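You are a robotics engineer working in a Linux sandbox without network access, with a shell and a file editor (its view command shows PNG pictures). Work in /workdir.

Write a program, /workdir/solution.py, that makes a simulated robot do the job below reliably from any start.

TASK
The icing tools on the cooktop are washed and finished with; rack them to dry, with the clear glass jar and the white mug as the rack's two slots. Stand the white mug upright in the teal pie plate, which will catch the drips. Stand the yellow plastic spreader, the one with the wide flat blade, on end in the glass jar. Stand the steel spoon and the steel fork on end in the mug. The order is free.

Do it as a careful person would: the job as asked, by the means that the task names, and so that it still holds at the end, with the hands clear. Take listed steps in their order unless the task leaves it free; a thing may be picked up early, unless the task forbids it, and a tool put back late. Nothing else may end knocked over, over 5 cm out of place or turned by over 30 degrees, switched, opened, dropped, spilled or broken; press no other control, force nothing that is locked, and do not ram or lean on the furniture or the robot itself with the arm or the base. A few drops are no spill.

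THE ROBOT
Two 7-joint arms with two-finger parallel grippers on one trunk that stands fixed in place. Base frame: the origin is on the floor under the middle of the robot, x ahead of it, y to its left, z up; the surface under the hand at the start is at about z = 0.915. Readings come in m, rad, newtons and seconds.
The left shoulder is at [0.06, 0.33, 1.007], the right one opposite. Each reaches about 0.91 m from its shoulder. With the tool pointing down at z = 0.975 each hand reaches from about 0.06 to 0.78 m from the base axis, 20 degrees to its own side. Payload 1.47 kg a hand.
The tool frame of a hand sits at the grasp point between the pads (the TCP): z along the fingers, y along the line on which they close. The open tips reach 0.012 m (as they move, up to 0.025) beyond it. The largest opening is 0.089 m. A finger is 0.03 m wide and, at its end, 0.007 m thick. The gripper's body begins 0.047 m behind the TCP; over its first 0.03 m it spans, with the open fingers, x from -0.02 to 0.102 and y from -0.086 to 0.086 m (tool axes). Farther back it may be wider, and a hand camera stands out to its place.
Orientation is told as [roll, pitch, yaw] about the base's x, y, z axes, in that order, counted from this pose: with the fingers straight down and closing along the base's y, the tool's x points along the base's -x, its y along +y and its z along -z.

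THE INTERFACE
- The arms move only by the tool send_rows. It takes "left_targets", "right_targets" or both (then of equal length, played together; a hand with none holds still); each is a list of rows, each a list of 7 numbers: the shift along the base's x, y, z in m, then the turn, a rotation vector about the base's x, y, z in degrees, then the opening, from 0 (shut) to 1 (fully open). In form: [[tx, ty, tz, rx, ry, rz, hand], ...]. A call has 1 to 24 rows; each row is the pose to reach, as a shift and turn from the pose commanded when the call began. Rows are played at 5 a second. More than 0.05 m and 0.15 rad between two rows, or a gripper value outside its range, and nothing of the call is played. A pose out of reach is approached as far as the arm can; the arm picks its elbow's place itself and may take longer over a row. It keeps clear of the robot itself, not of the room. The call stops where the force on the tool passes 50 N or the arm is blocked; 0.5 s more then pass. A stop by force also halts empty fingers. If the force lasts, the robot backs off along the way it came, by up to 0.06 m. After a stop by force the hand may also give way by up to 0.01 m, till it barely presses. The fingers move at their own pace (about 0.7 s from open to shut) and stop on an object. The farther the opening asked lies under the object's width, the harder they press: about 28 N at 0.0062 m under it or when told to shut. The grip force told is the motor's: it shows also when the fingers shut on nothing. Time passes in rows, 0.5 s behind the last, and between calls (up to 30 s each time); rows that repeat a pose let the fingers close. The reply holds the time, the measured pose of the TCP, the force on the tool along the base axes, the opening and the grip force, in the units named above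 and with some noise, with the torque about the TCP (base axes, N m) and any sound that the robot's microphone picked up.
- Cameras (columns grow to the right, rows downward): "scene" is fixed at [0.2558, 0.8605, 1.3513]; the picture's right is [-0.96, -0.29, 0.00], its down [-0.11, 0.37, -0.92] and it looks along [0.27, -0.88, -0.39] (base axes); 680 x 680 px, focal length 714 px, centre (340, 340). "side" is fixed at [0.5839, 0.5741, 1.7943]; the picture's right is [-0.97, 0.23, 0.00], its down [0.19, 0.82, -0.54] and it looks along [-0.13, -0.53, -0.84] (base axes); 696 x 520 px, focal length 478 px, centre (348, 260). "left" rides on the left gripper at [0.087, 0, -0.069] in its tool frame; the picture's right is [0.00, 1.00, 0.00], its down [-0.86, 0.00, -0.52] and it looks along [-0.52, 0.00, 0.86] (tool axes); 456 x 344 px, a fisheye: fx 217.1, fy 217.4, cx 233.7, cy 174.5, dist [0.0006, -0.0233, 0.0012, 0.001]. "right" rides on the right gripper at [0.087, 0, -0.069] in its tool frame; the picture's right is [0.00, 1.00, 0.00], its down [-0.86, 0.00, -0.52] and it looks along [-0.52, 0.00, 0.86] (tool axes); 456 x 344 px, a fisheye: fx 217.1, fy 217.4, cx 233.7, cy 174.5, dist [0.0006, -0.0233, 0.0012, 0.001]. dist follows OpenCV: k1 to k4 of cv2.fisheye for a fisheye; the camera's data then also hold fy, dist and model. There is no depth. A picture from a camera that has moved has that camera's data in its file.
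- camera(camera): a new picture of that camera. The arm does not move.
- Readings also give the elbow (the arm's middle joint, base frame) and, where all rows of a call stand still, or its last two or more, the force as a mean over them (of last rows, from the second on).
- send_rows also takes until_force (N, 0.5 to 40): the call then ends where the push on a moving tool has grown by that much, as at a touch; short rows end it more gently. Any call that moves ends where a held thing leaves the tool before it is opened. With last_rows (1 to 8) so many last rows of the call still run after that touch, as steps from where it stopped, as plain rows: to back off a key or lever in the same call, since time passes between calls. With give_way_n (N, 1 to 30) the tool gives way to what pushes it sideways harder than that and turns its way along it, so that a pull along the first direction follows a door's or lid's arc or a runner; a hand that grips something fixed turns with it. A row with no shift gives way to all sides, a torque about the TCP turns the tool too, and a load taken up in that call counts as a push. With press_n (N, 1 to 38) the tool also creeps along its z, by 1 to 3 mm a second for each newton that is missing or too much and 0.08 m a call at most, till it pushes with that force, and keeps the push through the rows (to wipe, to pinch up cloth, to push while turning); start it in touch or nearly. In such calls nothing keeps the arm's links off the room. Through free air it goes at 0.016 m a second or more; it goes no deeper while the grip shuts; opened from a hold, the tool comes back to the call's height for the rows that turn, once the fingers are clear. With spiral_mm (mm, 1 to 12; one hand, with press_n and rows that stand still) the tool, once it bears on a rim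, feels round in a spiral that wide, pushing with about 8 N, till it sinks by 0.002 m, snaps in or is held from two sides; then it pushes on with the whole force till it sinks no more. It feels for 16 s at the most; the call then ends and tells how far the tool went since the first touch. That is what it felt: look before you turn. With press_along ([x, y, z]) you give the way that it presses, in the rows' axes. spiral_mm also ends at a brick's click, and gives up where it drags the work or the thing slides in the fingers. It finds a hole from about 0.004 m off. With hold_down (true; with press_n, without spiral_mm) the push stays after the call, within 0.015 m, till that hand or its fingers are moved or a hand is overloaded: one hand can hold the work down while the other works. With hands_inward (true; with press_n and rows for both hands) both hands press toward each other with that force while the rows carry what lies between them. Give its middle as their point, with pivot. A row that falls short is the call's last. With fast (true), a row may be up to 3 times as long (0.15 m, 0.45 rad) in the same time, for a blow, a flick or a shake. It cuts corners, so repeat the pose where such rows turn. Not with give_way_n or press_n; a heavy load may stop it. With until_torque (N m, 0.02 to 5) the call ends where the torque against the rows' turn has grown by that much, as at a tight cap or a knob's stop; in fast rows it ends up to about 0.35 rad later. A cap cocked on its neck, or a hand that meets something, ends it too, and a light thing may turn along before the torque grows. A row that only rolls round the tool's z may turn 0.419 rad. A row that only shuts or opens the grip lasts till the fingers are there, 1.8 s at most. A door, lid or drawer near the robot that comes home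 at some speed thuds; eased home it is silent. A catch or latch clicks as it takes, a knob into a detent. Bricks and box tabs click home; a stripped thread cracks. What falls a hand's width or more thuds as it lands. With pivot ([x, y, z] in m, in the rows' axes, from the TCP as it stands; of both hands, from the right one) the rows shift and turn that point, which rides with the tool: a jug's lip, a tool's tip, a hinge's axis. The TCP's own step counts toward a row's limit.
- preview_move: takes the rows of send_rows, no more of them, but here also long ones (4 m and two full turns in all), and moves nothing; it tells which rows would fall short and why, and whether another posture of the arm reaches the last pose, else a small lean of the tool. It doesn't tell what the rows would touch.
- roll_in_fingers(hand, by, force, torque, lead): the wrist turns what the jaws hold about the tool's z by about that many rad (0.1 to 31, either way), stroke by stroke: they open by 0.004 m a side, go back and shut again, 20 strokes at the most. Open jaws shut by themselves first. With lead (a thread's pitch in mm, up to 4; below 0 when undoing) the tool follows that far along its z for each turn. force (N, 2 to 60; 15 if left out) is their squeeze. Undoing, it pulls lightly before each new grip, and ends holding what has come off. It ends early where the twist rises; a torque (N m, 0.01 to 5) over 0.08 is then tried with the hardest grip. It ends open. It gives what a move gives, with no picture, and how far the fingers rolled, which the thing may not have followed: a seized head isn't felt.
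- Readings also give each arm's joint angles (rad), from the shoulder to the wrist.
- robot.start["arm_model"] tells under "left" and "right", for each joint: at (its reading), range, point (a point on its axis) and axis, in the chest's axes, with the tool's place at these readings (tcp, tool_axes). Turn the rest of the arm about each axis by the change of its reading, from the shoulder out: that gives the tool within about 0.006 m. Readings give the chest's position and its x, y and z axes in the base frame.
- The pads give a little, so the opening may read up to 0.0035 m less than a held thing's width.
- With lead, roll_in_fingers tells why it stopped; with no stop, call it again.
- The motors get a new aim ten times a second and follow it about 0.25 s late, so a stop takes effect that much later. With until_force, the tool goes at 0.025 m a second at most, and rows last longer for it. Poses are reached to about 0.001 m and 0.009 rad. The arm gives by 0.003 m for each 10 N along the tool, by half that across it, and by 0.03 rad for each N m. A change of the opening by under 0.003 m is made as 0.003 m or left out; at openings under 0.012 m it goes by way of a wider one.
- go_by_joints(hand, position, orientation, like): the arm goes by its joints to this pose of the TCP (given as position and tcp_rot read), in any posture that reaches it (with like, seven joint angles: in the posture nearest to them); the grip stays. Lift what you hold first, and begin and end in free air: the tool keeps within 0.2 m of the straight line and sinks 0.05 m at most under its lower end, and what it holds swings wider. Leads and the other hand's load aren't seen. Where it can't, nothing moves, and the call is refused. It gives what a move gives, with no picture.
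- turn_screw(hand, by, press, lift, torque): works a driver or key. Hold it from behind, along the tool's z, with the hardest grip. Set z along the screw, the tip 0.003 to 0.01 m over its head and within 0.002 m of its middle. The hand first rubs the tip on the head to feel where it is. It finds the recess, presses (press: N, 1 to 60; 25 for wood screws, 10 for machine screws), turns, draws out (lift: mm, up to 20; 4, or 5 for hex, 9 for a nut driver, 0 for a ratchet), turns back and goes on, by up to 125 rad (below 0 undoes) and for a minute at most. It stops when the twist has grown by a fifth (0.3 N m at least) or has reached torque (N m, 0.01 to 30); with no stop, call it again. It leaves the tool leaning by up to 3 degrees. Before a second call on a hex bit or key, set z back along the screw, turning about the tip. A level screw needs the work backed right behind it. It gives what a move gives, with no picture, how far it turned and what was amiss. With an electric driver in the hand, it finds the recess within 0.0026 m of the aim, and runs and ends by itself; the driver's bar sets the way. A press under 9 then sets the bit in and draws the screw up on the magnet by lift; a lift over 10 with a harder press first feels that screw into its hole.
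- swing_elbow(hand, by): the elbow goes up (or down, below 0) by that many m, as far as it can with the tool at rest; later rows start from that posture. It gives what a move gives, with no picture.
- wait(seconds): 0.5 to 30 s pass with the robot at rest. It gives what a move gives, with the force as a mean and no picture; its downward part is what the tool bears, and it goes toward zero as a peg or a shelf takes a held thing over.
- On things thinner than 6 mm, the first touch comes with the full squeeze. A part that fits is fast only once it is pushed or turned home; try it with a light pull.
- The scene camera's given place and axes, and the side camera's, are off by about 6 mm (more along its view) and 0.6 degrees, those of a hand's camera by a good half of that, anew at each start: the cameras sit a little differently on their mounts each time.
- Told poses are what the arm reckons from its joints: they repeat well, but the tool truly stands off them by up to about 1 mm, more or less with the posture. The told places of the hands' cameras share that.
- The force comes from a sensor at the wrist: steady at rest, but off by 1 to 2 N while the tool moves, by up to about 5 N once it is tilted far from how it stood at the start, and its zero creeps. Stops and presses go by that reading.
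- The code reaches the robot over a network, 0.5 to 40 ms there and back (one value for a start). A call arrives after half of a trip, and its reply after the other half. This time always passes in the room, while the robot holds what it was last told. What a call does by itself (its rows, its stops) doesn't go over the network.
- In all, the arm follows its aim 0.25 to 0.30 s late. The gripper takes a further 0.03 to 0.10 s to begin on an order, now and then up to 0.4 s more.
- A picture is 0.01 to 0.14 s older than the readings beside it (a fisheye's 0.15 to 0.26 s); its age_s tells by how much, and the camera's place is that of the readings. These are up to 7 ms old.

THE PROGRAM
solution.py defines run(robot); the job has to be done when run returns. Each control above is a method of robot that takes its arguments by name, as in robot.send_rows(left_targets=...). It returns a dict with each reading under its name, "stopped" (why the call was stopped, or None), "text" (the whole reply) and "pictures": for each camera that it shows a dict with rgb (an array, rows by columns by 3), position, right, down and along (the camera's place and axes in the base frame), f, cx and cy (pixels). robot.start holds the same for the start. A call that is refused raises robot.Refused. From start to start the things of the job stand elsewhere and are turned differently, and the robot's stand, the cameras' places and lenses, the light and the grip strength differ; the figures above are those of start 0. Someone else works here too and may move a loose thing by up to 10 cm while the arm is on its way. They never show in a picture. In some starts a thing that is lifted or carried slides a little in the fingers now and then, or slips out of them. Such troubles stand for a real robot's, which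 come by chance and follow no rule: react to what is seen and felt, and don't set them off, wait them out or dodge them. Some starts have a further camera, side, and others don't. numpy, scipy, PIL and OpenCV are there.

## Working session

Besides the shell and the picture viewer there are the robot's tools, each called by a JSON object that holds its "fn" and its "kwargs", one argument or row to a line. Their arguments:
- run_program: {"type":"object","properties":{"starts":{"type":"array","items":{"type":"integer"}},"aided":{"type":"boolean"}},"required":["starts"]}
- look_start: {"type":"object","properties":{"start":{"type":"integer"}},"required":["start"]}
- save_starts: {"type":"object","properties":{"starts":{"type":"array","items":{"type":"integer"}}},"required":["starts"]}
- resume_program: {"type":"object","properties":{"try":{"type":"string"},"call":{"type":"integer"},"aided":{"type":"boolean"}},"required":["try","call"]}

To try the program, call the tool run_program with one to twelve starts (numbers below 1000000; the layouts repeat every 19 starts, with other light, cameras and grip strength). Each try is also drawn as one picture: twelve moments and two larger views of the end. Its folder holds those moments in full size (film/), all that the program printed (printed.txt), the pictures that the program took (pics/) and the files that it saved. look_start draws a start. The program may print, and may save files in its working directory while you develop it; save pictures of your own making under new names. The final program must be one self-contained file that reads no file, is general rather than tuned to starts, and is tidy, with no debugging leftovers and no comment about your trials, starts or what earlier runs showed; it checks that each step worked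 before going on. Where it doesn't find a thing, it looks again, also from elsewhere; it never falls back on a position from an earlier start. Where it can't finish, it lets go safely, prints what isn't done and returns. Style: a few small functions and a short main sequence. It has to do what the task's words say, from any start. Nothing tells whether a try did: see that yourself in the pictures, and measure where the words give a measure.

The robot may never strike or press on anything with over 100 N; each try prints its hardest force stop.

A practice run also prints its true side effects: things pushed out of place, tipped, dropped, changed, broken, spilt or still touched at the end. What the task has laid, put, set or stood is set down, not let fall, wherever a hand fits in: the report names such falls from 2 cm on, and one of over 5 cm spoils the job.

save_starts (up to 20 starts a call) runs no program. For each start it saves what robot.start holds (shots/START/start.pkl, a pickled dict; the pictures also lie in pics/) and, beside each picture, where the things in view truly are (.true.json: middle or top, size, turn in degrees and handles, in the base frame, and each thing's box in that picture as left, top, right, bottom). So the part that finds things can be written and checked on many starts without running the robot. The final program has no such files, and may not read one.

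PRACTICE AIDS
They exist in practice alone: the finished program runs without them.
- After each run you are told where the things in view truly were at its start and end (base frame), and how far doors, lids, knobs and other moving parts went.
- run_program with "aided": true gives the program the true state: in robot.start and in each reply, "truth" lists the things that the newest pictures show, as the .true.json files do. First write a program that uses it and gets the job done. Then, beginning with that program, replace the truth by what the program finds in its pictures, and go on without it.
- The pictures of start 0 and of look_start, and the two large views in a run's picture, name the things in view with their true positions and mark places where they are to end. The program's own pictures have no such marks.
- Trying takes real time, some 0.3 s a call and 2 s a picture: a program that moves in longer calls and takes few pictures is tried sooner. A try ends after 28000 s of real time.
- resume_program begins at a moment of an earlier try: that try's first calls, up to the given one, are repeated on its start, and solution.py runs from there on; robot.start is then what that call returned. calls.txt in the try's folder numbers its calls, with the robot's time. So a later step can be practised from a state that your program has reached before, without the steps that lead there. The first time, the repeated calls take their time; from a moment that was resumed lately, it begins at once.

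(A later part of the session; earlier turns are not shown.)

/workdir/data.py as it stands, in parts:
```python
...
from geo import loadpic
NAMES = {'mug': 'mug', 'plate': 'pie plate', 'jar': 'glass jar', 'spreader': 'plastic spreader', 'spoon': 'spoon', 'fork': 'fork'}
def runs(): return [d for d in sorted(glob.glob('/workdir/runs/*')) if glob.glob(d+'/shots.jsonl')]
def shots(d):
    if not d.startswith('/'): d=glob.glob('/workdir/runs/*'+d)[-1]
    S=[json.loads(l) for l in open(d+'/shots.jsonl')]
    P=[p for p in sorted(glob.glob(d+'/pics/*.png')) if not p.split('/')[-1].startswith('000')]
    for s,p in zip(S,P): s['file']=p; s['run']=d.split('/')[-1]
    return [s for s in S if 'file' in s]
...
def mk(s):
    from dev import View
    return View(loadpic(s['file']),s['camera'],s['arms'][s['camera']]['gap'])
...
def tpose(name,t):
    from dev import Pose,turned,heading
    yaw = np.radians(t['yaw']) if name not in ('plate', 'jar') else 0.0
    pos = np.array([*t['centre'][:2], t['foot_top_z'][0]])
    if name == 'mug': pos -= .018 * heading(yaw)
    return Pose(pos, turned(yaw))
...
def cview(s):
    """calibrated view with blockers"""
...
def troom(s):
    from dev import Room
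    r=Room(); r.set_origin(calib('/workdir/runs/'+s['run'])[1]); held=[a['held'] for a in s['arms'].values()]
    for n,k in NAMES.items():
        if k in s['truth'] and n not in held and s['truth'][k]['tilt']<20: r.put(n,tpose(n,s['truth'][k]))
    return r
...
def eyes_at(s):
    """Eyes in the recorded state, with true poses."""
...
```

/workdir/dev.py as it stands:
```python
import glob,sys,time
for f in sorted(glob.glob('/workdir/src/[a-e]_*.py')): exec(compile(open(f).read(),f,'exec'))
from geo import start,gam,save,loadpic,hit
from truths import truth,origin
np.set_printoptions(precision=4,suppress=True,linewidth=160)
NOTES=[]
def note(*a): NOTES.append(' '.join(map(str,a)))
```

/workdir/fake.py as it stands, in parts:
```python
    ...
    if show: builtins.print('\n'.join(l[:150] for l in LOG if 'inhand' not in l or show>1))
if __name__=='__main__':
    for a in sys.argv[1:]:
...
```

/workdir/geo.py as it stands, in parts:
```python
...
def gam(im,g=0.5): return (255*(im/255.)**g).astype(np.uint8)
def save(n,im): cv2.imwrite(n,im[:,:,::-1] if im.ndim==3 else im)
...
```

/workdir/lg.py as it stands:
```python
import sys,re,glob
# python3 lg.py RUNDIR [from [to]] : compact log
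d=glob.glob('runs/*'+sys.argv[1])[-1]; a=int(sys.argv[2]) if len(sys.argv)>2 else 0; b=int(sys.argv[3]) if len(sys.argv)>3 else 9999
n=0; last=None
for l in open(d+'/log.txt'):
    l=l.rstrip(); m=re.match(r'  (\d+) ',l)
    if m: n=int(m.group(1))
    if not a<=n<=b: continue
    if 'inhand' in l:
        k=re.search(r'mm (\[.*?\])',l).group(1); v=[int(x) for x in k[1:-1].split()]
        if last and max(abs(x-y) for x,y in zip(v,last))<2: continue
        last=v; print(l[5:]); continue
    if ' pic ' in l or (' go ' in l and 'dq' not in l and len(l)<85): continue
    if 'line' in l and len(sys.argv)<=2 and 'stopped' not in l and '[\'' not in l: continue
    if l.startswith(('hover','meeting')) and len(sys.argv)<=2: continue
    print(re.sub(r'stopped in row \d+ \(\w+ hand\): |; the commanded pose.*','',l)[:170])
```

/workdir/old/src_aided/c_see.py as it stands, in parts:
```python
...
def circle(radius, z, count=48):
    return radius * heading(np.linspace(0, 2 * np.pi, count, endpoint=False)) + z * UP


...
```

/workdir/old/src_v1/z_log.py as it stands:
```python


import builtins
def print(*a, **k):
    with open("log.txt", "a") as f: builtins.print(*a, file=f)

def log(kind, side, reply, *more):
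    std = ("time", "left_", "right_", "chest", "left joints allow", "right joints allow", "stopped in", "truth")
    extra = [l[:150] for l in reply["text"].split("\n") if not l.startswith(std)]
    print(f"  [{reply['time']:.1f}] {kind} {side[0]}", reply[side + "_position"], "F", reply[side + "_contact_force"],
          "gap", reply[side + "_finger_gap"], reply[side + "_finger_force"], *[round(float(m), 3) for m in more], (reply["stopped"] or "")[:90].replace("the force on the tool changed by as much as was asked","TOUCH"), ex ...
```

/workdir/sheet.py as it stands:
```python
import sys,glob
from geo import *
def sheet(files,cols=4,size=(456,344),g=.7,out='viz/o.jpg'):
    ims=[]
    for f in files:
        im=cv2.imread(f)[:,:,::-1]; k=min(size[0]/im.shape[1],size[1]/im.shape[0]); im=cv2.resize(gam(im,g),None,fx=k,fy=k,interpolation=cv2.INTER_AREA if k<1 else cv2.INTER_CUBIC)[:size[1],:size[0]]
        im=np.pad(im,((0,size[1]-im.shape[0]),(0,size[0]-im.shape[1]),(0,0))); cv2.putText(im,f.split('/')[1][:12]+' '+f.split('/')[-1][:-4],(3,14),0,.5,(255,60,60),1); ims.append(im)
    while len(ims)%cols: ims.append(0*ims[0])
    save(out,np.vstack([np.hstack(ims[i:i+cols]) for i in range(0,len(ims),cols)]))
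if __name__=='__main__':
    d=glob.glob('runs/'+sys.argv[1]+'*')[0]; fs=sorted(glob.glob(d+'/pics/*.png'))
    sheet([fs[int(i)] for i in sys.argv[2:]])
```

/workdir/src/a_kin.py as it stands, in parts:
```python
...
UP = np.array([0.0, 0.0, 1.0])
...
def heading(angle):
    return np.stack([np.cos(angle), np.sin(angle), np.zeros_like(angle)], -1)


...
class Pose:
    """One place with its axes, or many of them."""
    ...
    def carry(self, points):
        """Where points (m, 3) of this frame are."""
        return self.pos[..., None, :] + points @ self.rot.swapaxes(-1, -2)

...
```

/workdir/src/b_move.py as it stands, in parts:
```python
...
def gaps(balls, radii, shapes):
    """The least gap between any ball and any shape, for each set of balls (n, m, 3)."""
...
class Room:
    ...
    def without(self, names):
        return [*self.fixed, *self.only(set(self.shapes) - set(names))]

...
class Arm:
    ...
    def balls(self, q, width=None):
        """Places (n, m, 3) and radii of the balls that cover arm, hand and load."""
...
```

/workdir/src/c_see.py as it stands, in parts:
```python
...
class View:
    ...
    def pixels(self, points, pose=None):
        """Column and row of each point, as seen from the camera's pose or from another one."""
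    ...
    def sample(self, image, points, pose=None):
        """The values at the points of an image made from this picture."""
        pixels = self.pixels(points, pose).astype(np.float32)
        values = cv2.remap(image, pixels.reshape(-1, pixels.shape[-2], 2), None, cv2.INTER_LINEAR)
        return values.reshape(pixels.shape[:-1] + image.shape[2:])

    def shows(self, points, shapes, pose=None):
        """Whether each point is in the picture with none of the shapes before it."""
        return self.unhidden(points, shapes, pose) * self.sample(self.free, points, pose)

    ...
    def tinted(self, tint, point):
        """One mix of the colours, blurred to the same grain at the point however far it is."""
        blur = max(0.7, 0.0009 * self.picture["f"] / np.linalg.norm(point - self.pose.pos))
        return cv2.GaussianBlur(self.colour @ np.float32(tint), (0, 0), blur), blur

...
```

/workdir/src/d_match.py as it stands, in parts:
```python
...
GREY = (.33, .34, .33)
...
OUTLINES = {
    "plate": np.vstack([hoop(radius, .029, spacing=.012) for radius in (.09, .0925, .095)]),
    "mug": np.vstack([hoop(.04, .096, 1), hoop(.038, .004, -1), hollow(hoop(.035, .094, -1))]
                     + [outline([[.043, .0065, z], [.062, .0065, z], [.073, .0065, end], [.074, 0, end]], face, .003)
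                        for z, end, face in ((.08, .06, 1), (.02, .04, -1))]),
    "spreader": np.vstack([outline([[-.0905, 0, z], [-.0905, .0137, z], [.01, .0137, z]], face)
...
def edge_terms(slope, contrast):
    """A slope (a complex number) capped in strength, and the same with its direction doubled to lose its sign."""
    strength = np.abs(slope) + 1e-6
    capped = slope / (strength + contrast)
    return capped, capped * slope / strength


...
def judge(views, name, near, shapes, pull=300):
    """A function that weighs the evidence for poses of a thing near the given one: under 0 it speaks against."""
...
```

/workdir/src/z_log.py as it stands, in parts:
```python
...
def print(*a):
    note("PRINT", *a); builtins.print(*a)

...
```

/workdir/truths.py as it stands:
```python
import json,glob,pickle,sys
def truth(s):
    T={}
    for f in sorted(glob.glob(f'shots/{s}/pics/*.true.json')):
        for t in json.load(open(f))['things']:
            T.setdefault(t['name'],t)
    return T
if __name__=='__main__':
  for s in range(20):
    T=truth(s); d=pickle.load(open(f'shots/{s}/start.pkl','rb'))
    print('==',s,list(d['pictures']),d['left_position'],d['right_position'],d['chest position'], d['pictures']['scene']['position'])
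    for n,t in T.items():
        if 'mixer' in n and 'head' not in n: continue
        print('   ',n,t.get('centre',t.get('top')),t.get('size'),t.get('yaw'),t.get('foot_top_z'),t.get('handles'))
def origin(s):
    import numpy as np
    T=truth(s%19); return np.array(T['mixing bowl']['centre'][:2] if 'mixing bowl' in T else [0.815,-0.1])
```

View /workdir/viz/o.jpg

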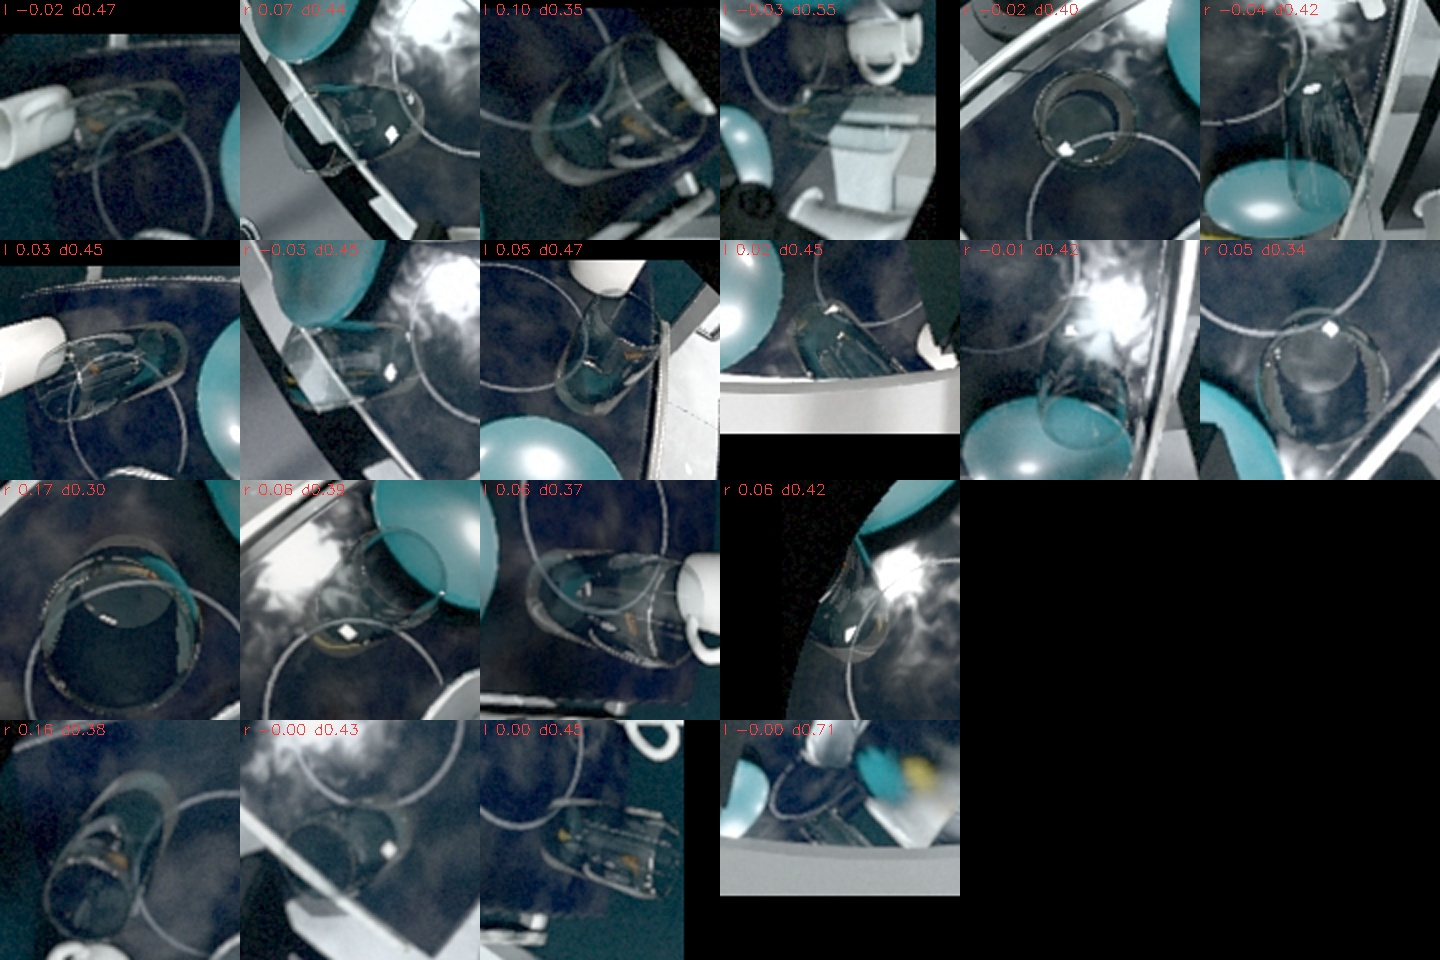

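```bash
cd /workdir && cat > jar_data.py <<'E'
from dev import *
from data import *
import pickle
out=[]
for d in runs():
    if 'start30' in d and '010' in d: continue
    try: S=[s for s in shots(d) if s['camera'] in('left','right')]
    except Exception as e: print(d,e); continue
    last={}
    for s in S:
        tj=s['truth'].get('glass jar'); ts=s['truth'].get('plastic spreader')
        if not tj or tj['tilt']>5 or 'glass jar' not in s['seen']: continue
        if ts and np.hypot(*np.subtract(ts['centre'],tj['centre'])[:2])<.04 and ts['foot_top_z'][0]<1.04: continue
        a=s['arms'][s['camera']]; key=(s['camera'],tuple(np.round(a['pos'],2)))
        if key in last: continue
        last[key]=1
        try: v=cview(s); room=troom(s)
        except Exception as e: print(d,e); break
        T=room.poses['jar']; sh=room.without(['jar','top','plate','spoon','fork'])
        pts=T.carry(OUTLINES['jar'][:,:3])
        if v.shows(pts,sh).mean()<.6 or np.linalg.norm(v.pose.pos-T.pos)>.55: continue
        out.append(dict(s=s,pose=(v.pose.pos,v.pose.rot),blockers=np.array(v.blockers),T=T.pos,shapes=np.array(sh),origin=room.origin))
    print(d,len(out),flush=True)
pickle.dump(out,open('jar_data.pkl','wb'))
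E
time python3 jar_data.py | tail -30
```

```text
/workdir/runs/005_start20 11
/workdir/runs/005_start21 49
/workdir/runs/005_start28 58
/workdir/runs/005_start30 68
/workdir/runs/006_start38 79
/workdir/runs/006_start40 85
/workdir/runs/006_start41 100
/workdir/runs/006_start42 121
/workdir/runs/006_start43 129
/workdir/runs/006_start44 137
/workdir/runs/006_start47 144
/workdir/runs/006_start49 158
/workdir/runs/007_start7 172
/workdir/runs/010_start10 179
/workdir/runs/010_start12 187
/workdir/runs/010_start13 197
/workdir/runs/010_start14 204
/workdir/runs/010_start15 212
/workdir/runs/010_start16 224
/workdir/runs/010_start17 229
/workdir/runs/010_start18 235
/workdir/runs/010_start38 240
/workdir/runs/010_start8 247
real	0m10.377s
user	0m13.957s
sys	0m0.628s
```

```bash
cd /workdir && cat > jar_map.py <<'E'
from dev import *
from data import *
from geo import save
import pickle
D=pickle.load(open('jar_data.pkl','rb'))
def getv(e):
    v=mk(e['s']); v.pose=Pose(*e['pose']); v.blockers=list(e['blockers']); return v
def terms(v,slopes,pts,dirs,contrast):
    ahead=(v.pixels(pts+.001*dirs)-v.pixels(pts))@[1,1j]; ahead/=np.abs(ahead)+1e-9
    seen=v.sample(slopes,pts); t=edge_terms(seen[...,:2]@[1,1j],contrast); inward=-1j*ahead
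    return (t[0]*np.conj(inward)).real,(t[1]*np.conj(inward)**2).real,seen[...,2]
if __name__=='__main__':
    rs=np.arange(.018,.042,.001); zs=np.arange(-.02,.15,.002); A={}
    for e in D:
        v=getv(e); T=e['T']; to=v.pose.pos-T; az=np.arctan2(to[1],to[0]); el=np.degrees(np.arctan2(to[2]-.06,np.hypot(*to[:2])))
        cls=0 if el>68 else 1 if el>45 else 2
        im,blur=v.tinted(GREY,T); sl=np.dstack([*np.gradient(im*np.float32(2.5*blur))[::-1],v.free])
        R,Z=np.meshgrid(rs,zs)
        for k,ang in enumerate([np.linspace(-1.1,1.1,12),np.pi+np.linspace(-1.1,1.1,12),None]):
            if ang is None:
                h=np.arccos(np.clip(.03/np.hypot(*to[:2]),0,1)); ang=np.array([h,-h]); dirs=np.array([-UP,UP])
            else: dirs=heading(az+ang+np.pi/2)
            pts=T+R[...,None,None]*heading(az+ang)+Z[...,None,None]*UP
            a,b,w=terms(v,sl,pts.reshape(-1,len(ang),3),dirs,.02)
            acc=A.setdefault((cls,k),[0,0,0,0]); acc[0]+=(a*w).sum(1); acc[1]+=(b*w).sum(1); acc[2]+=w.sum(1); acc[3]+=1
    rows=[]
    for cls in range(3):
        ims=[]
        for k in range(3):
            a,b,w,n=A[cls,k]
            for m,name in((a/w,'sg'),(b/w,'un')):
                m=m.reshape(len(zs),len(rs))[::-1]; c=np.stack([m.clip(0),0*m,(-m).clip(0)],-1)/.5; c[...,1]=(np.abs(m)-.3).clip(0)/.3
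                c=cv2.resize((c.clip(0,1)*255).astype(np.uint8),None,fx=8,fy=4,interpolation=cv2.INTER_NEAREST); c=np.pad(c,((0,4),(0,28),(0,0)),constant_values=60)
                for z in np.arange(0,.15,.02): cv2.putText(c,'%d'%(z*1000),(194,int((zs[-1]-z)/.002*4+6)),0,.35,(255,255,255))
                for r in(.02,.025,.03,.035,.04): cv2.putText(c,'%d'%round(r*1000),(int((r-rs[0])*8000-3),338),0,.35,(255,255,255))
                cv2.putText(c,'%s %s %s n%d'%(['steep','mid','low'][cls],['near','far','side'][k],name,n),(2,12),0,.42,(255,255,255)); ims.append(c)
        rows.append(np.hstack(ims))
    save('viz/o.jpg',np.vstack(rows))
E
time python3 jar_map.py
```

```text
real	0m4.115s
user	0m4.097s
sys	0m0.207s
```

View /workdir/viz/o.jpg

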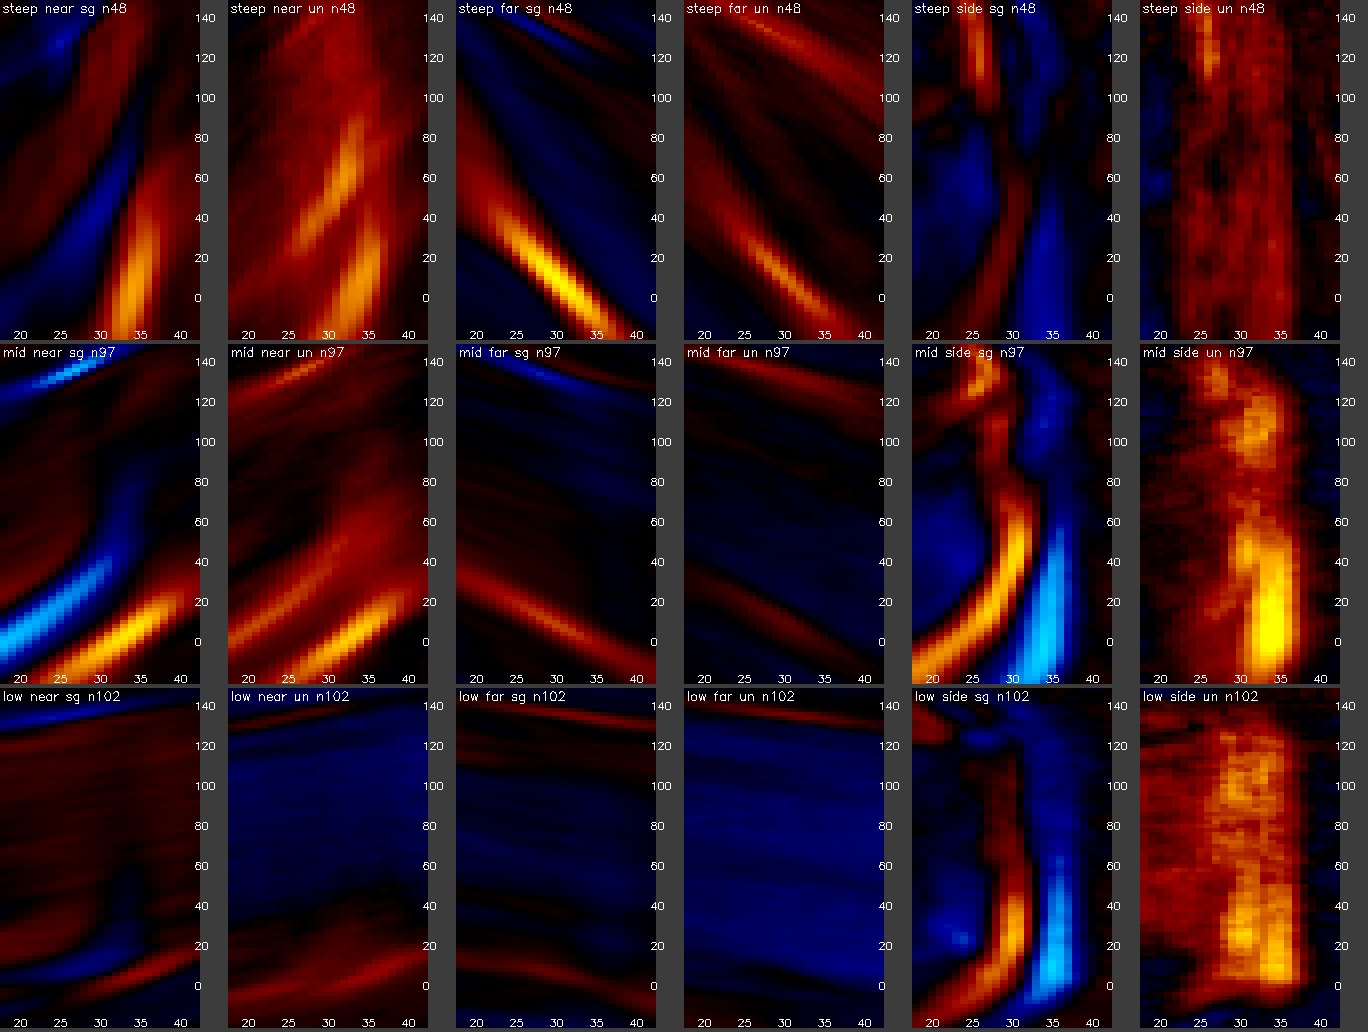

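```bash
cd /workdir && for s in 10 13 14 15 16; do echo "== $s"; awk '/STEP fork/{f=1} f' runs/010_start$s/log.txt | grep -E "^(lower|follow mug|STEP|PRINT|standing)|ERR|blocked" | head -24 | cut -c1-110 | awk '{printf "%s | ", $0} END{print ""}' ; done; echo; python3 lg.py 010_start13 95 135 | cut -c1-160
```

```text
== 10
STEP fork | follow mug 0.08 [ 0.001 -0.     0.   ] | lower fork True 0.001 | follow mug -0.04 [-0.002  0.    -0.   ] | follow mug 0.06 [-0.001 -0.002  0.   ] | lower fork True 0.006 | follow mug -0.09 [ 0.001 -0.003  0.   ] | follow mug 0.06 [-0.002 -0.001  0.   ] | lower fork True 0.004 | follow mug -0.08 [-0.     0.004  0.   ] | PRINT With the fork: the fork does not go into the mug. | lower fork True 0.001 | STEP fork | follow mug 0.07 [0.004 0.003 0.   ] |       ERR mug [ 2. -4.  5.] | lower fork True 0.004 | follow mug -0.16 [-0.003 -0.002  0.   ] | follow mug 0.04 [0.003 0.002 0.   ] | lower fork True 0.004 | follow mug -0.09 [-0.002  0.001  0.   ] | follow mug 0.02 [-0.001 -0.002  0.   ] | lower fork True 0.002 | follow mug -0.09 [-0.001  0.004  0.   ] | PRINT With the fork: the fork does not go into the mug. | 
== 13
STEP fork | follow mug 0.13 [ 0.002 -0.002 -0.   ] | lower fork True -0.003 | follow mug 0.02 [-0.003 -0.001 -0.   ] | follow mug 0.03 [-0.001 -0.005  0.   ] | lower fork True 0.001 | follow mug -0.13 [0.002 0.001 0.   ] | follow mug 0.05 [ 0.    -0.005  0.   ] | lower fork True 0.000 | follow mug -0.12 [ 0.002 -0.001  0.   ] | PRINT With the fork: the fork does not go into the mug. | lower fork True 0.002 |       ERR fork [6. 0. 0.] | STEP fork | PRINT With the fork: the fork is not between the fingers. | STEP fork | follow mug 0.07 [-0.001  0.004  0.   ] | lower fork True 0.005 | follow mug -0.03 [0.001 0.001 0.   ] | standing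 fork 0.27 | STEP spoon | follow mug 0.13 [ 0.    -0.004  0.   ] | lower spoon True 0.003 | follow mug -0.06 [ 0.001 -0.002  0.   ] | 
== 14
STEP fork | follow mug 0.05 [-0.    -0.003  0.   ] | lower fork True -0.011 | follow mug -0.04 [-0.002 -0.003  0.   ] |       ERR mug [-9. -3. -2.] | follow mug 0.09 [ 0.002 -0.005  0.   ] | lower fork True -0.003 | follow mug -0.08 [-0.005 -0.01   0.   ] |       ERR mug [-6. -4. -1.] | follow mug 0.09 [ 0.004 -0.004  0.   ] | lower fork True -0.004 | follow mug -0.06 [-0.002  0.003  0.   ] | PRINT With the fork: the fork does not go into the mug. | lower fork True 0.003 |       ERR fork [15. -0.  0.] | STEP fork | PRINT With the fork: the fork slipped out. | STEP fork | follow mug 0.06 [ 0.001 -0.003  0.   ] | lower fork True -0.002 | follow mug -0.07 [0.001 0.006 0.   ] |       ERR mug [-6. -4. -0.] | follow mug 0.02 [-0.001 -0.002  0.   ] |       ERR mug [-8. -2. -0.] | 
== 15
STEP fork | follow mug 0.09 [-0.001  0.001  0.   ] | lower fork True -0.001 | follow mug 0.08 [-0.001 -0.001  0.   ] |       ERR mug [ 2. -0. -5.] | standing fork 0.29 | STEP spoon | follow mug 0.10 [-0.001  0.002  0.   ] |       ERR mug [ 2. -2. -6.] | lower spoon True -0.000 | follow mug -0.04 [ 0.002 -0.002  0.   ] | follow mug 0.09 [0.    0.002 0.   ] |       ERR mug [ 1. -5. -6.] | lower spoon True 0.005 | follow mug -0.09 [0.001 0.    0.   ] | follow mug 0.07 [-0.003  0.001  0.   ] |       ERR mug [ 3. -4. -7.] | lower spoon True 0.004 | follow mug -0.13 [0.    0.003 0.   ] | PRINT With the spoon: the spoon does not go into the mug. | lower spoon True -0.001 | STEP spoon | follow mug 0.02 [ 0.    -0.001  0.   ] | lower spoon True 0.004 | 
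== 16
STEP fork | lower fork True -0.000 | follow mug 0.08 [ 0.001 -0.006 -0.   ] |       ERR mug [ 4.  5. -8.] | lower fork True -0.008 | follow mug -0.10 [ 0.001 -0.004 -0.   ] | follow mug 0.05 [-0.002  0.     0.   ] | lower fork True -0.002 | follow mug -0.07 [-0.     0.001  0.   ] | follow mug 0.06 [ 0.002 -0.     0.   ] |       ERR mug [-2. -2. -9.] | lower fork True -0.004 | follow mug -0.04 [-0.001  0.002  0.   ] | PRINT With the fork: the fork does not go into the mug. | lower fork True 0.003 |       ERR fork [15.  0.  0.] | STEP fork | follow mug 0.07 [-0.     0.002  0.   ] | lower fork True 0.004 | follow mug -0.14 [ 0.001 -0.     0.   ] | follow mug 0.07 [-0.    -0.005  0.   ] |       ERR mug [ 1.  1. -7.] | lower fork True -0.001 | follow mug -0.11 [ 0.001 -0.     0.   ] | 

follow mug 0.13 [ 0.002 -0.002 -0.   ]
  96 [149.5] line l [ 0.46  -0.     1.171] F [0.2, 0.1, -0.6] gap 0.009
 inhand fork off(tool) mm [-1  0  1] tilt 82 yaw 40.0 z [1.041, 1.238]
  97 [155.3] line l [ 0.452 -0.007  1.049] F [0.3, 0.1, -0.3] gap 0.0086  TOUCH
 inhand fork off(tool) mm [-4 -1  0] tilt 80 yaw 41.0 z [0.923, 1.119]
lower fork True -0.003
follow mug 0.02 [-0.003 -0.001 -0.   ]
  100 [157.4] line l [0.46  0.    1.172] F [0.3, 0.1, -0.7] gap 0.0086
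hover right clear 0.099 cost -2.78 total -2.63 [ 0.15 -0.65  0.04  2.06  0.22  1.52 -1.89] 1
hover right clear 0.013 cost -2.87 total -2.24 [ 0.08  0.19 -0.25  1.45  0.68  2.01 -1.8 ] 1
find mug 2 0.17 [0.461 0.005 0.915]
hover right clear 0.065 cost -5.00 total -4.48 [-0.12 -0.73 -0.11  2.17  0.46  1.43 -1.25] 1
hover left clear 0.045 cost 0.00 total 0.35 [ 0.35  0.44 -0.02  1.06  0.79  2.02  1.24] 1
follow mug 0.03 [-0.001 -0.005  0.   ]
  111 [170.0] line l [ 4.580e-01 -1.000e-03  1.167e+00] F [0.6, 0.3, -0.4] gap 0.0086
  112 [175.7] line l [ 0.45  -0.008  1.048] F [0.3, 0.0, -0.4] gap 0.0086  TOUCH
lower fork True 0.001
follow mug -0.13 [0.002 0.001 0.   ]
  115 [177.8] line l [ 4.580e-01 -1.000e-03  1.167e+00] F [0.3, 0.1, -0.7] gap 0.0086
hover right clear 0.041 cost -2.49 total -2.23 [ 0.   -0.31 -0.25  2.03  0.77  1.79 -2.08] 1
hover right clear 0.013 cost -2.12 total -1.45 [-0.06  0.51 -0.27  1.25  1.07  2.2  -2.1 ] 2
  119 [182.6] go r [ 0.542 -0.236  1.123] F [0.0, 0.7, 0.3] gap 0.03   ['the right forearm leant on something, up to 12 N']
find mug 2 0.13 [0.46  0.006 0.915]
find mug 2 -0.03 [0.433 0.01  0.915]
find mug 2 -0.06 [ 0.377 -0.069  0.915]
find mug 2 -0.07 [0.357 0.059 0.915]
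hover right clear 0.037 cost -2.03 total -1.81 [ 0.03  0.09 -0.23  1.19  0.77  1.85 -2.21] 2
  121 [187.6] go r [ 0.509 -0.25   1.19 ] F [-0.1, 0.4, 0.0] gap 0.03   ['the right forearm leant on something, up to 18 N']
find mug 3 0.19 [0.46  0.006 0.915]
hover right clear 0.075 cost -5.00 total -4.39 [-0.17 -0.86 -0.08  2.27  0.47  1.39 -1.25] 1
hover left clear 0.045 cost 0.00 total 0.07 [0.33 0.46 0.01 1.03 0.77 2.04 1.23] 1
follow mug 0.05 [ 0.    -0.005  0.   ]
  129 [197.6] line l [ 0.458 -0.     1.167] F [0.1, -0.2, -0.6] gap 0.0086
  130 [203.3] line l [ 0.451 -0.007  1.047] F [0.1, -0.2, -0.4] gap 0.0086  TOUCH
lower fork True 0.000
follow mug -0.12 [ 0.002 -0.001  0.   ]
  133 [205.4] line l [ 0.459 -0.     1.166] F [0.1, -0.1, -1.0] gap 0.0086
 inhand fork off(tool) mm [-3 -1 -2] tilt 78 yaw 41.0 z [1.042, 1.237]
  134 [206.2] line r [ 0.361 -0.302  1.193] F [0.4, 0.0, 0.1] gap 0.03
  135 [207.0] line l [ 0.458 -0.     1.167] F [0.3, -0.2, -0.7] gap 0.0086
hover left clear 0.028 cost 0.91 total 1.26 [ 0.54  0.6  -0.02  1.16 -0.48  1.58  1.97] 2
```

```bash
cd /workdir && cat > ov.py <<'E'
from dev import *
from data import *
from geo import gam,save
import sys
def overlay(s,names,size=1):
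    v=cview(s); room=troom(s); im=gam(v.picture['rgb'],.7).copy(); txt=''
    for n in names:
        if n not in room.poses: continue
        T=room.poses[n]; sh=room.without([n,'top','jar','plate','spoon','fork']); pts=T.carry(OUTLINES[n][:,:3])
        for p,w in zip(v.pixels(pts),v.shows(pts,sh)): cv2.circle(im,tuple(p.round().astype(int).tolist()),0,(0,255,0) if w>.5 else (255,0,0),-1)
        txt+=' %s %.2f'%(n,judge([v],n,T,sh)(Pose(T.pos[None],T.rot[None]))[0])
    cv2.putText(im,'%s %d%s%s'%(s['run'][4:],s['n'],s['camera'][0],txt),(3,14),0,.5,(255,60,60),1); return im
def grid_save(ims,cols=3):
    while len(ims)%cols: ims.append(0*ims[0])
    save('viz/o.jpg',np.vstack([np.hstack(ims[i:i+cols]) for i in range(0,len(ims),cols)]))
if __name__=='__main__':
    ims=[]
    for a in sys.argv[2:]:
        d,ns=a.split(':'); S={s['n']:s for s in shots(d)}
        ims+=[overlay(S[int(n)],sys.argv[1].split(',')) for n in ns.split(',')]
    grid_save(ims)
E
grep -n "pic.*confirm mug" runs/010_start16/log.txt | head -8;  grep -n "pic.*confirm mug" runs/010_start10/log.txt | head -8; grep -h -B3 -E "leant|blocked|another post" runs/010*/log.txt | grep -E "hover|leant|blocked|another" | cut -c1-200
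```

```text
60:  26 pic right confirm mug
64:  29 pic right confirm mug
217:  113 pic left confirm mug
218:  114 pic right confirm mug
227:  117 pic left confirm mug
228:  118 pic right confirm mug
247:  126 pic left confirm mug
248:  127 pic right confirm mug
32:  18 pic right confirm mug
36:  21 pic right confirm mug
167:  89 pic left confirm mug
168:  90 pic right confirm mug
175:  93 pic left confirm mug
176:  94 pic right confirm mug
211:  106 pic left confirm mug
212:  107 pic right confirm mug
hover right clear 0.014 cost -2.04 total -1.73 [ 0.12 -0.29 -0.47  2.16  0.96  1.65 -2.47] 2
  116 [182.3] go r [ 0.436 -0.254  1.141] F [1.3, 0.2, -0.8] gap 0.0301   ['the right forearm leant on something, up to 14 N']
hover right clear 0.077 cost -2.14 total -1.90 [ 0.14 -0.75 -0.23  2.25  0.65  1.48 -2.38] 1
  118 [186.7] go r [ 0.352 -0.221  1.189] F [0.7, 0.1, -0.4] gap 0.0301   ['the right forearm leant on something, up to 17 N']
hover right clear 0.017 cost -5.00 total -4.60 [-0.28 -0.55 -0.15  2.07  0.71  1.77 -1.73] 1
  165 [256.2] go r [ 0.366 -0.295  1.196] F [1.0, 0.5, -0.2] gap 0.0301   ['the right forearm leant on something, up to 41 N']
hover left clear 0.041 cost 0.00 total 0.38 [ 0.46 -0.38  0.26  2.18 -0.42  0.59 -2.43] 2
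  166 [257.3] go l [0.466 0.014 1.177] F [-0.7, -1.2, -1.3] gap 0.0088   ['the right forearm leant on something, up to 10 N']
  167 [258.7] go l [0.464 0.003 1.168] F [-0.3, -1.7, -1.0] gap 0.0088   ['the right forearm leant on something, up to 12 N']
  170 [259.6] line l [0.467 0.004 1.167] F [-0.3, -1.1, -1.0] gap 0.0088   ['the right forearm leant on something, up to 9 N']
  171 [265.2] line l [4.770e-01 1.000e-03 1.051e+00] F [-0.5, -1.3, -0.6] gap 0.0088  stopped in row 7 (left hand): TOUCH; the commanded pose now lies on the  ['the right forearm leant on something, u
  174 [267.0] line l [0.467 0.004 1.168] F [-0.5, -1.1, -1.2] gap 0.0088   ['the right forearm leant on something, up to 7 N']
hover right clear 0.017 cost -2.10 total -1.47 [ 0.04  0.26 -0.38  1.46  1.02  1.81 -2.11] 1
  180 [276.3] go r [ 0.579 -0.261  1.151] F [1.0, 0.7, 0.0] gap 0.0301   ['the right forearm leant on something, up to 11 N']
hover right clear 0.018 cost -5.00 total -4.10 [-0.8  -0.37  0.26  1.9   0.82  1.98 -1.98] 1
  257 [411.7] go r [ 0.392 -0.292  1.193] F [0.6, 1.1, -0.6] gap 0.0301   ['the right forearm leant on something, up to 10 N']
hover left clear 0.045 cost 0.00 total 0.47 [ 0.18 -0.22  0.69  1.91 -0.68  1.08 -1.8 ] 2
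  258 [412.9] go l [ 0.448 -0.026  1.176] F [-0.5, -1.2, -1.0] gap 0.0088   ['the right forearm leant on something, up to 10 N']
  259 [414.3] go l [0.464 0.007 1.167] F [-0.7, -1.1, -1.1] gap 0.0088   ['the right forearm leant on something, up to 8 N']
  262 [415.2] line l [0.467 0.007 1.167] F [-1.0, -1.2, -0.9] gap 0.0088   ['the right forearm leant on something, up to 8 N']
  263 [420.9] line l [0.477 0.008 1.049] F [-0.3, -0.8, -0.6] gap 0.0088  stopped in row 7 (left hand): TOUCH; the commanded pose now lies on the  ['the right forearm leant on something, up to 7 N']
hover left clear 0.028 cost 0.78 total 1.23 [-0.09 -0.09  0.47  2.23  0.05  0.47 -0.01] 2
  269 [426.0] go l [ 0.433 -0.01   1.159] F [-0.1, -0.9, -0.6] gap 0.0088   ['the right forearm leant on something, up to 7 N']
  270 [428.3] go l [0.568 0.129 1.005] F [-0.7, -1.3, -0.8] gap 0.0088   ['the right forearm leant on something, up to 6 N']
  272 [433.0] line l [0.568 0.129 0.947] F [-0.4, -0.7, -0.2] gap 0.0336   ['the right forearm leant on something, up to 4 N']
  273 [434.4] line l [0.568 0.129 1.027] F [-0.8, -1.1, 0.0] gap 0.0336   ['the right forearm leant on something, up to 5 N']
hover right clear 0.023 cost -1.74 total -1.03 [ 0.56 -0.71 -0.57  2.06  0.49  1.32 -1.37] 1
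  366 [587.8] go r [ 0.411 -0.267  1.245] F [0.9, 0.5, -0.3] gap 0.0301  stopped (right hand): the arm was blocked; the commanded pose is now the measured one ['the right forearm leant on something, u
PRINT With the fork: stopped (right hand): the arm was blocked; the commanded pose is now the measured one.
hover right clear 0.013 cost -2.12 total -1.45 [-0.06  0.51 -0.27  1.25  1.07  2.2  -2.1 ] 2
  119 [182.6] go r [ 0.542 -0.236  1.123] F [0.0, 0.7, 0.3] gap 0.03   ['the right forearm leant on something, up to 12 N']
hover right clear 0.037 cost -2.03 total -1.81 [ 0.03  0.09 -0.23  1.19  0.77  1.85 -2.21] 2
  121 [187.6] go r [ 0.509 -0.25   1.19 ] F [-0.1, 0.4, 0.0] gap 0.03   ['the right forearm leant on something, up to 18 N']
hover left clear 0.029 cost 0.00 total 0.13 [ 0.5  -0.24  0.27  2.11 -1.15  0.71 -1.63] 1
  286 [445.3] go l [0.513 0.014 1.165] F [0.3, -0.1, -1.4] gap 0.0088   ['the right forearm leant on something, up to 4 N']
hover right clear 0.011 cost -2.11 total -1.50 [-0.44 -0.19  0.17  1.99  1.03  1.63 -1.84] 1
  191 [283.6] go r [ 0.481 -0.214  1.155] F [-0.6, 0.0, 0.2] gap 0.03  stopped (right hand): the arm was blocked; the commanded pose is now the measured one ['the right forearm leant on something, up 
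PRINT With the spoon: stopped (right hand): the arm was blocked; the commanded pose is now the measured one.
  192 [284.3] line l [0.463 0.056 1.165] F [0.2, 0.0, -0.6] gap 0.0095   ['the right forearm leant on something, up to 8 N', 'stops so far: 1']
hover left clear 0.044 cost 0.58 total 1.07 [ 0.04  0.18  0.19  1.84 -0.59  0.87  1.25] 2
  193 [285.9] go l [0.514 0.043 1.153] F [0.2, -0.1, -0.6] gap 0.0095   ['the right forearm leant on something, up to 8 N', 'stops so far: 1']
  194 [287.3] go l [0.618 0.164 1.056] F [0.2, -0.2, -0.3] gap 0.0095   ['the right forearm leant on something, up to 7 N', 'stops so far: 1']
  195 [288.6] go l [0.654 0.273 1.006] F [0.1, 0.1, -0.2] gap 0.0095   ['the right forearm leant on something, up to 8 N', 'stops so far: 1']
  196 [292.0] line l [0.654 0.273 0.945] F [0.2, 0.2, 0.8] gap 0.0095  stopped in row 4 (left hand): TOUCH; the commanded pose now lies on the  ['the right forearm leant on something, up to 7 N', 'sto
hover left clear 0.056 cost -4.17 total -3.66 [ 0.58 -0.71  0.3   2.41 -0.01  0.81  1.55] 1
  200 [297.7] go l [0.323 0.015 1.134] F [0.4, 0.2, -0.2] gap 0.0344   ['the right forearm leant on something, up to 5 N', 'stops so far: 1']
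PRINT With the fork: the right arm took another posture.
hover right clear 0.043 cost -3.42 total -2.96 [ 1.01 -1.19 -0.56  2.1   2.76 -1.01 -2.47] 1
PRINT With the fork: the right arm took another posture.
```

```bash
cd /workdir && python3 ov.py mug 010_start16:113,117,118 010_start10:89,93,94 && cp viz/o.jpg viz/o1.jpg && python3 - <<'E'
from dev import *
from data import *
for d,ns in (('010_start10',(117,167,168,169,367,368)),('010_start13',(120,)),('010_start15',(192,197,198))):
    for s in shots(d):
        if s['n'] in ns:
            e=eyes_at(s); a=e.arms[1]; b,r=a.balls(a.q[None]); b=b[0]
            print(d,s['n'],a.q.round(2))
            sh=e.room.fixed
            for k in range(3,15):
                g=[gaps(b[None,k:k+1],r[k],x)[0] for x in sh]; 
                if min(g)<.04: print('   ball',k,(b[k]-e.room.origin).round(3),r[k],'shape',np.argmin(g),'%.3f'%min(g))
E
```

```text
010_start10 117 [ 0.15 -0.29 -0.48  2.15  0.96  1.65 -2.48]
   ball 6 [-0.558 -0.316  1.335] 0.05 shape 5 0.031
   ball 11 [-0.326 -0.333  1.224] 0.05 shape 4 0.017
   ball 13 [-0.237 -0.329  1.24 ] 0.054 shape 4 0.017
010_start10 168 [-0.24 -0.56 -0.18  2.08  0.7   1.75 -1.72]
   ball 11 [-0.416 -0.332  1.34 ] 0.05 shape 4 0.018
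   ball 13 [-0.331 -0.319  1.369] 0.054 shape 4 0.027
010_start10 169 [-0.24 -0.56 -0.18  2.08  0.7   1.75 -1.72]
   ball 11 [-0.416 -0.332  1.34 ] 0.05 shape 4 0.018
   ball 13 [-0.331 -0.319  1.369] 0.054 shape 4 0.027
010_start13 120 [-0.11  0.51 -0.19  1.25  1.03  2.18 -2.09]
   ball 11 [-0.095 -0.332  1.211] 0.05 shape 4 0.018
```

View /workdir/viz/o1.jpg

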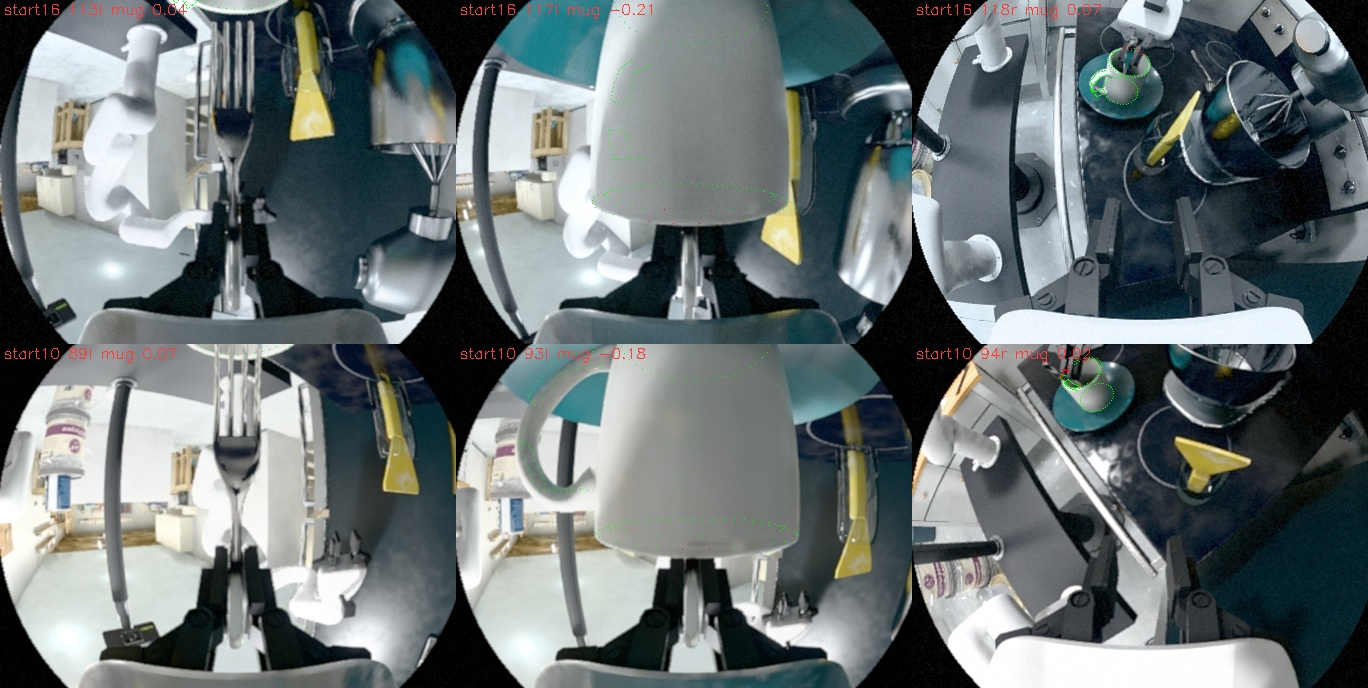

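```bash
cd /workdir && grep -B5 -m2 "another post" runs/010_start18/log.txt | cut -c1-170; cat fake.py | head -120; python3 - <<'E'
from sheet import *
import glob
fs=[f for f in sorted(glob.glob('runs/010_start30/pics/*.png')) if 'left' in f or 'right' in f]
sheet(fs,4,(340,256))
E
```

```text
hover right clear 0.053 cost -2.18 total -1.36 [ 0.79 -1.24 -0.33  2.12 -0.72  1.52  0.93] 1
  283 [381.7] go r [ 0.346 -0.364  1.222] F [0.2, -0.4, 0.1] gap 0.032   
      inhand fork off(tool) mm [-1 -1 -1] tilt 77 yaw 111.0 z [1.044, 1.239]
  284 [383.7] go r [ 0.334 -0.439  1.275] F [0.1, -0.2, -0.2] gap 0.032 dq 0.95  
      inhand fork off(tool) mm [-1 -1 -1] tilt 77 yaw 111.0 z [1.044, 1.239]
PRINT With the fork: the right arm took another posture.
--
find mug 2 0.16 [ 0.563 -0.372  0.915]
      ERR mug [-1.  1. 10.]
hover right clear 0.043 cost -3.42 total -2.96 [ 1.01 -1.19 -0.56  2.1   2.76 -1.01 -2.47] 1
  324 [446.6] go r [ 0.342 -0.356  1.202] F [-0.2, 0.0, -0.1] gap 0.032 dq 2.23  
      inhand fork off(tool) mm [0 0 0] tilt 77 yaw 115.0 z [1.039, 1.234]
PRINT With the fork: the right arm took another posture.
"""Kinematic stand-in for the robot, for planner tests."""
import sys,time,os,glob,builtins,copy
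os.environ['OMP_NUM_THREADS']='1'
from geo import start
from truths import truth,origin
G={}
for f in sorted(glob.glob('/workdir/src/[abcf]_*.py'))+['/workdir/src/x_aided.py','/workdir/src/z_log.py']: exec(compile(open(f).read(),f,'exec'),G)
globals().update({k:v for k,v in G.items() if k not in('print','__name__','__builtins__')})
LOG=[]
G['note']=lambda *a: LOG.append(' '.join(map(str,a)))
G['print']=lambda *a: LOG.append('PRINT '+' '.join(map(str,a)))
G['open']=lambda *a: open('/dev/null','a')
MID={'mug':[.018,0,.047],'spreader':[0,0,.008],'spoon':[0,0,.009],'fork':[0,0,.011],'jar':[0,0,.067],'plate':[0,0,.015]}
class Fake:
    class Refused(Exception): pass
    def __init__(s,st,seed=None):
        s.start=start(st); T=truth(st); s.o=np.r_[origin(st),0]
        s.q={k:np.array(s.start[k+'_joint angles']) for k in('left','right')}; s.gap={'left':.089,'right':.089}
        s.p={n:true_pose(n,T[NAMES[n]]) for n in NAMES}; s.held={}; s.t=0; s.high={}; s.lifts=0
        if seed is not None:
            rng=np.random.default_rng(seed); room=Room(s.o[:2])
            for n in s.p: room.put(n,s.p[n])
            while True:
                n=rng.choice(list(NAMES)); p=s.p[n]+rng.uniform(.04,.1)*heading(rng.uniform(0,7))
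                if n not in('plate','jar'): p.rot=turned(rng.uniform(-.5,.5))@p.rot
                b=BALLS.get(n,np.array([[0,0,.02,COLUMNS.get(n,[[0,0]])[0][1]]])); P=p.carry(b[:,:3])
                if gaps(P[None],b[:,3],room.without([n,'top']))[0]>.01 and (P[:,:2]-b[:,3:]-s.o[:2]>COOKTOP[0]).all() and (P[:,:2]+b[:,3:]-s.o[:2]<COOKTOP[1]).all(): break
            s.p[n]=p; s.moved=n
        s.start=dict(s.start,truth=s.truth())
    def tool(s,k): return tool_pose(k,s.q[k][None])[0]
    def truth(s):
        for k,(n,h) in s.held.items(): s.p[n]=s.tool(k)@h; s.high[n]=max(s.high.get(n,0),s.p[n].pos[2])
        return [dict(name=NAMES[n],centre=p.carry(np.array([MID[n]]))[0].tolist(),yaw=np.degrees(np.arctan2(p.rot[1,0],p.rot[0,0])),tilt=round(np.degrees(np.arccos(min(1,p.rot[2,2])))),foot_top_z=[round(p.pos[2],3),0]) for n,p in s.p.items()]
    def reply(s,stopped=None):
        r=dict(time=s.t,stopped=stopped,text='time',truth=s.truth())
        for k in s.q:
            p=s.tool(k); r.update({k+'_joint angles':s.q[k].tolist(),k+'_finger_gap':s.gap[k],k+'_contact_force':[0,0,0],k+'_position':p.pos.tolist(),k+'_tcp_rot':Rotation.from_matrix(p.rot@TOOL_DOWN).as_euler('xyz').tolist()})
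        return r
    def go_by_joints(s,hand,position,orientation,like):
        P=tool_pose(hand,np.linspace(s.q[hand],like,12)).pos
        if min(P[0,2],P[-1,2])-P[:,2].min()>.045: LOG.append('SINK %.3f'%(min(P[0,2],P[-1,2])-P[:,2].min()))
        s.t+=.6+np.abs(like-s.q[hand]).max()/.8; s.q[hand]=np.array(like); return s.reply()
    def camera(s,camera):
        s.t+=1.2
        p=s.tool(camera).carry(np.array([[.087,0,-.069]]))[0] if camera in s.q else np.zeros(3)
        return dict(pictures={camera:dict(position=p)},truth=s.truth())
    def send_rows(s,left_targets=None,right_targets=None,until_force=None):
        k='left' if left_targets else 'right'; rows=np.array(left_targets or right_targets); p0=s.tool(k); r=rows[-1]
        s.t+=.5+(np.linalg.norm(r[:3])/.025 if until_force else .2*len(rows))
        n=int(np.linalg.norm(r[:3])/.003)+2
        for u in np.linspace(0,1,n)[1:]:
            q,ok=solve_joints(k,Pose((p0.pos+u*r[:3])[None],(Rotation.from_rotvec(np.radians(u*r[3:6])).as_matrix()@p0.rot)[None]),s.q[k][None],3); s.q[k]=q[0]
            if until_force and k in s.held:
                nm,h=s.held[k]; p=s.tool(k)@h; up=abs(p.rot[2,0])>.7
                foot=p.carry((HEAD_END.get(nm,HANDLE_END) if up else np.zeros(3))[None])[0]
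                if foot[2]<=(.926 if up and nm in HEAD_END else .919 if up or nm=='mug' else .915): return s.reply('TOUCH')
        if (q>JOINT_HIGH).any() or (q<JOINT_LOW).any() or q[0,3]<.3: LOG.append('LIMIT '+str(q.round(2)))
        w=r[6]*.089
        if w==0 and k not in s.held:
            t=s.tool(k); nm=min(BALLS,key=lambda n:np.linalg.norm(s.p[n].carry(BALLS[n][:,:3])-t.pos,axis=1).min())
            hand=nm in [v[0] for v in s.held.values()]
            if nm!='mug' and not hand:
                y=s.p[nm].rot.T@t.rot[:,1]; m=t.pos+.012*t.rot[:,2]; m[2]=TOP; s.p[nm]=Pose(m,turned(np.arctan(-y[0]/y[1])))@Pose(-m)@s.p[nm]
            s.lifts+=1; s.held[k]=(nm,t.inverse()@s.p[nm]); s.gap[k]=.004 if hand else .026 if nm=='spreader' else .008
        elif w>0: s.truth(); s.held.pop(k,None); s.gap[k]=w
        return s.reply()
def one(st,seed=None,show=False):
    LOG.clear(); f=Fake(st,seed); t=time.time()
    try: G['run'](f)
    except Trouble as e: LOG.append('PRINT FATAL '+str(e))
    cl=[float(l.split('clear ')[1][:6]) for l in LOG if l.startswith('hover')]
    builtins.print(st,seed,getattr(f,'moved',''),'sim %.0f cpu %.0f'%(f.t,time.time()-t),'lifts',f.lifts,'minclear %.3f'%min(cl),'high',*['%.2f'%v for v in f.high.values()],[l[6:] if l[0]=='P' else l for l in LOG if l.startswith(('PRINT','SINK','LIMIT','survey','hold look')) and l!="PRINT done ['fork', 'mug', 'spoon', 'spreader']"],flush=True)
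    if show: builtins.print('\n'.join(l[:150] for l in LOG if 'inhand' not in l or show>1))
if __name__=='__main__':
    for a in sys.argv[1:]:
        st,*seed=a.rstrip('v').split(':'); one(int(st),int(seed[0]) if seed else None,a.count('v'))
```

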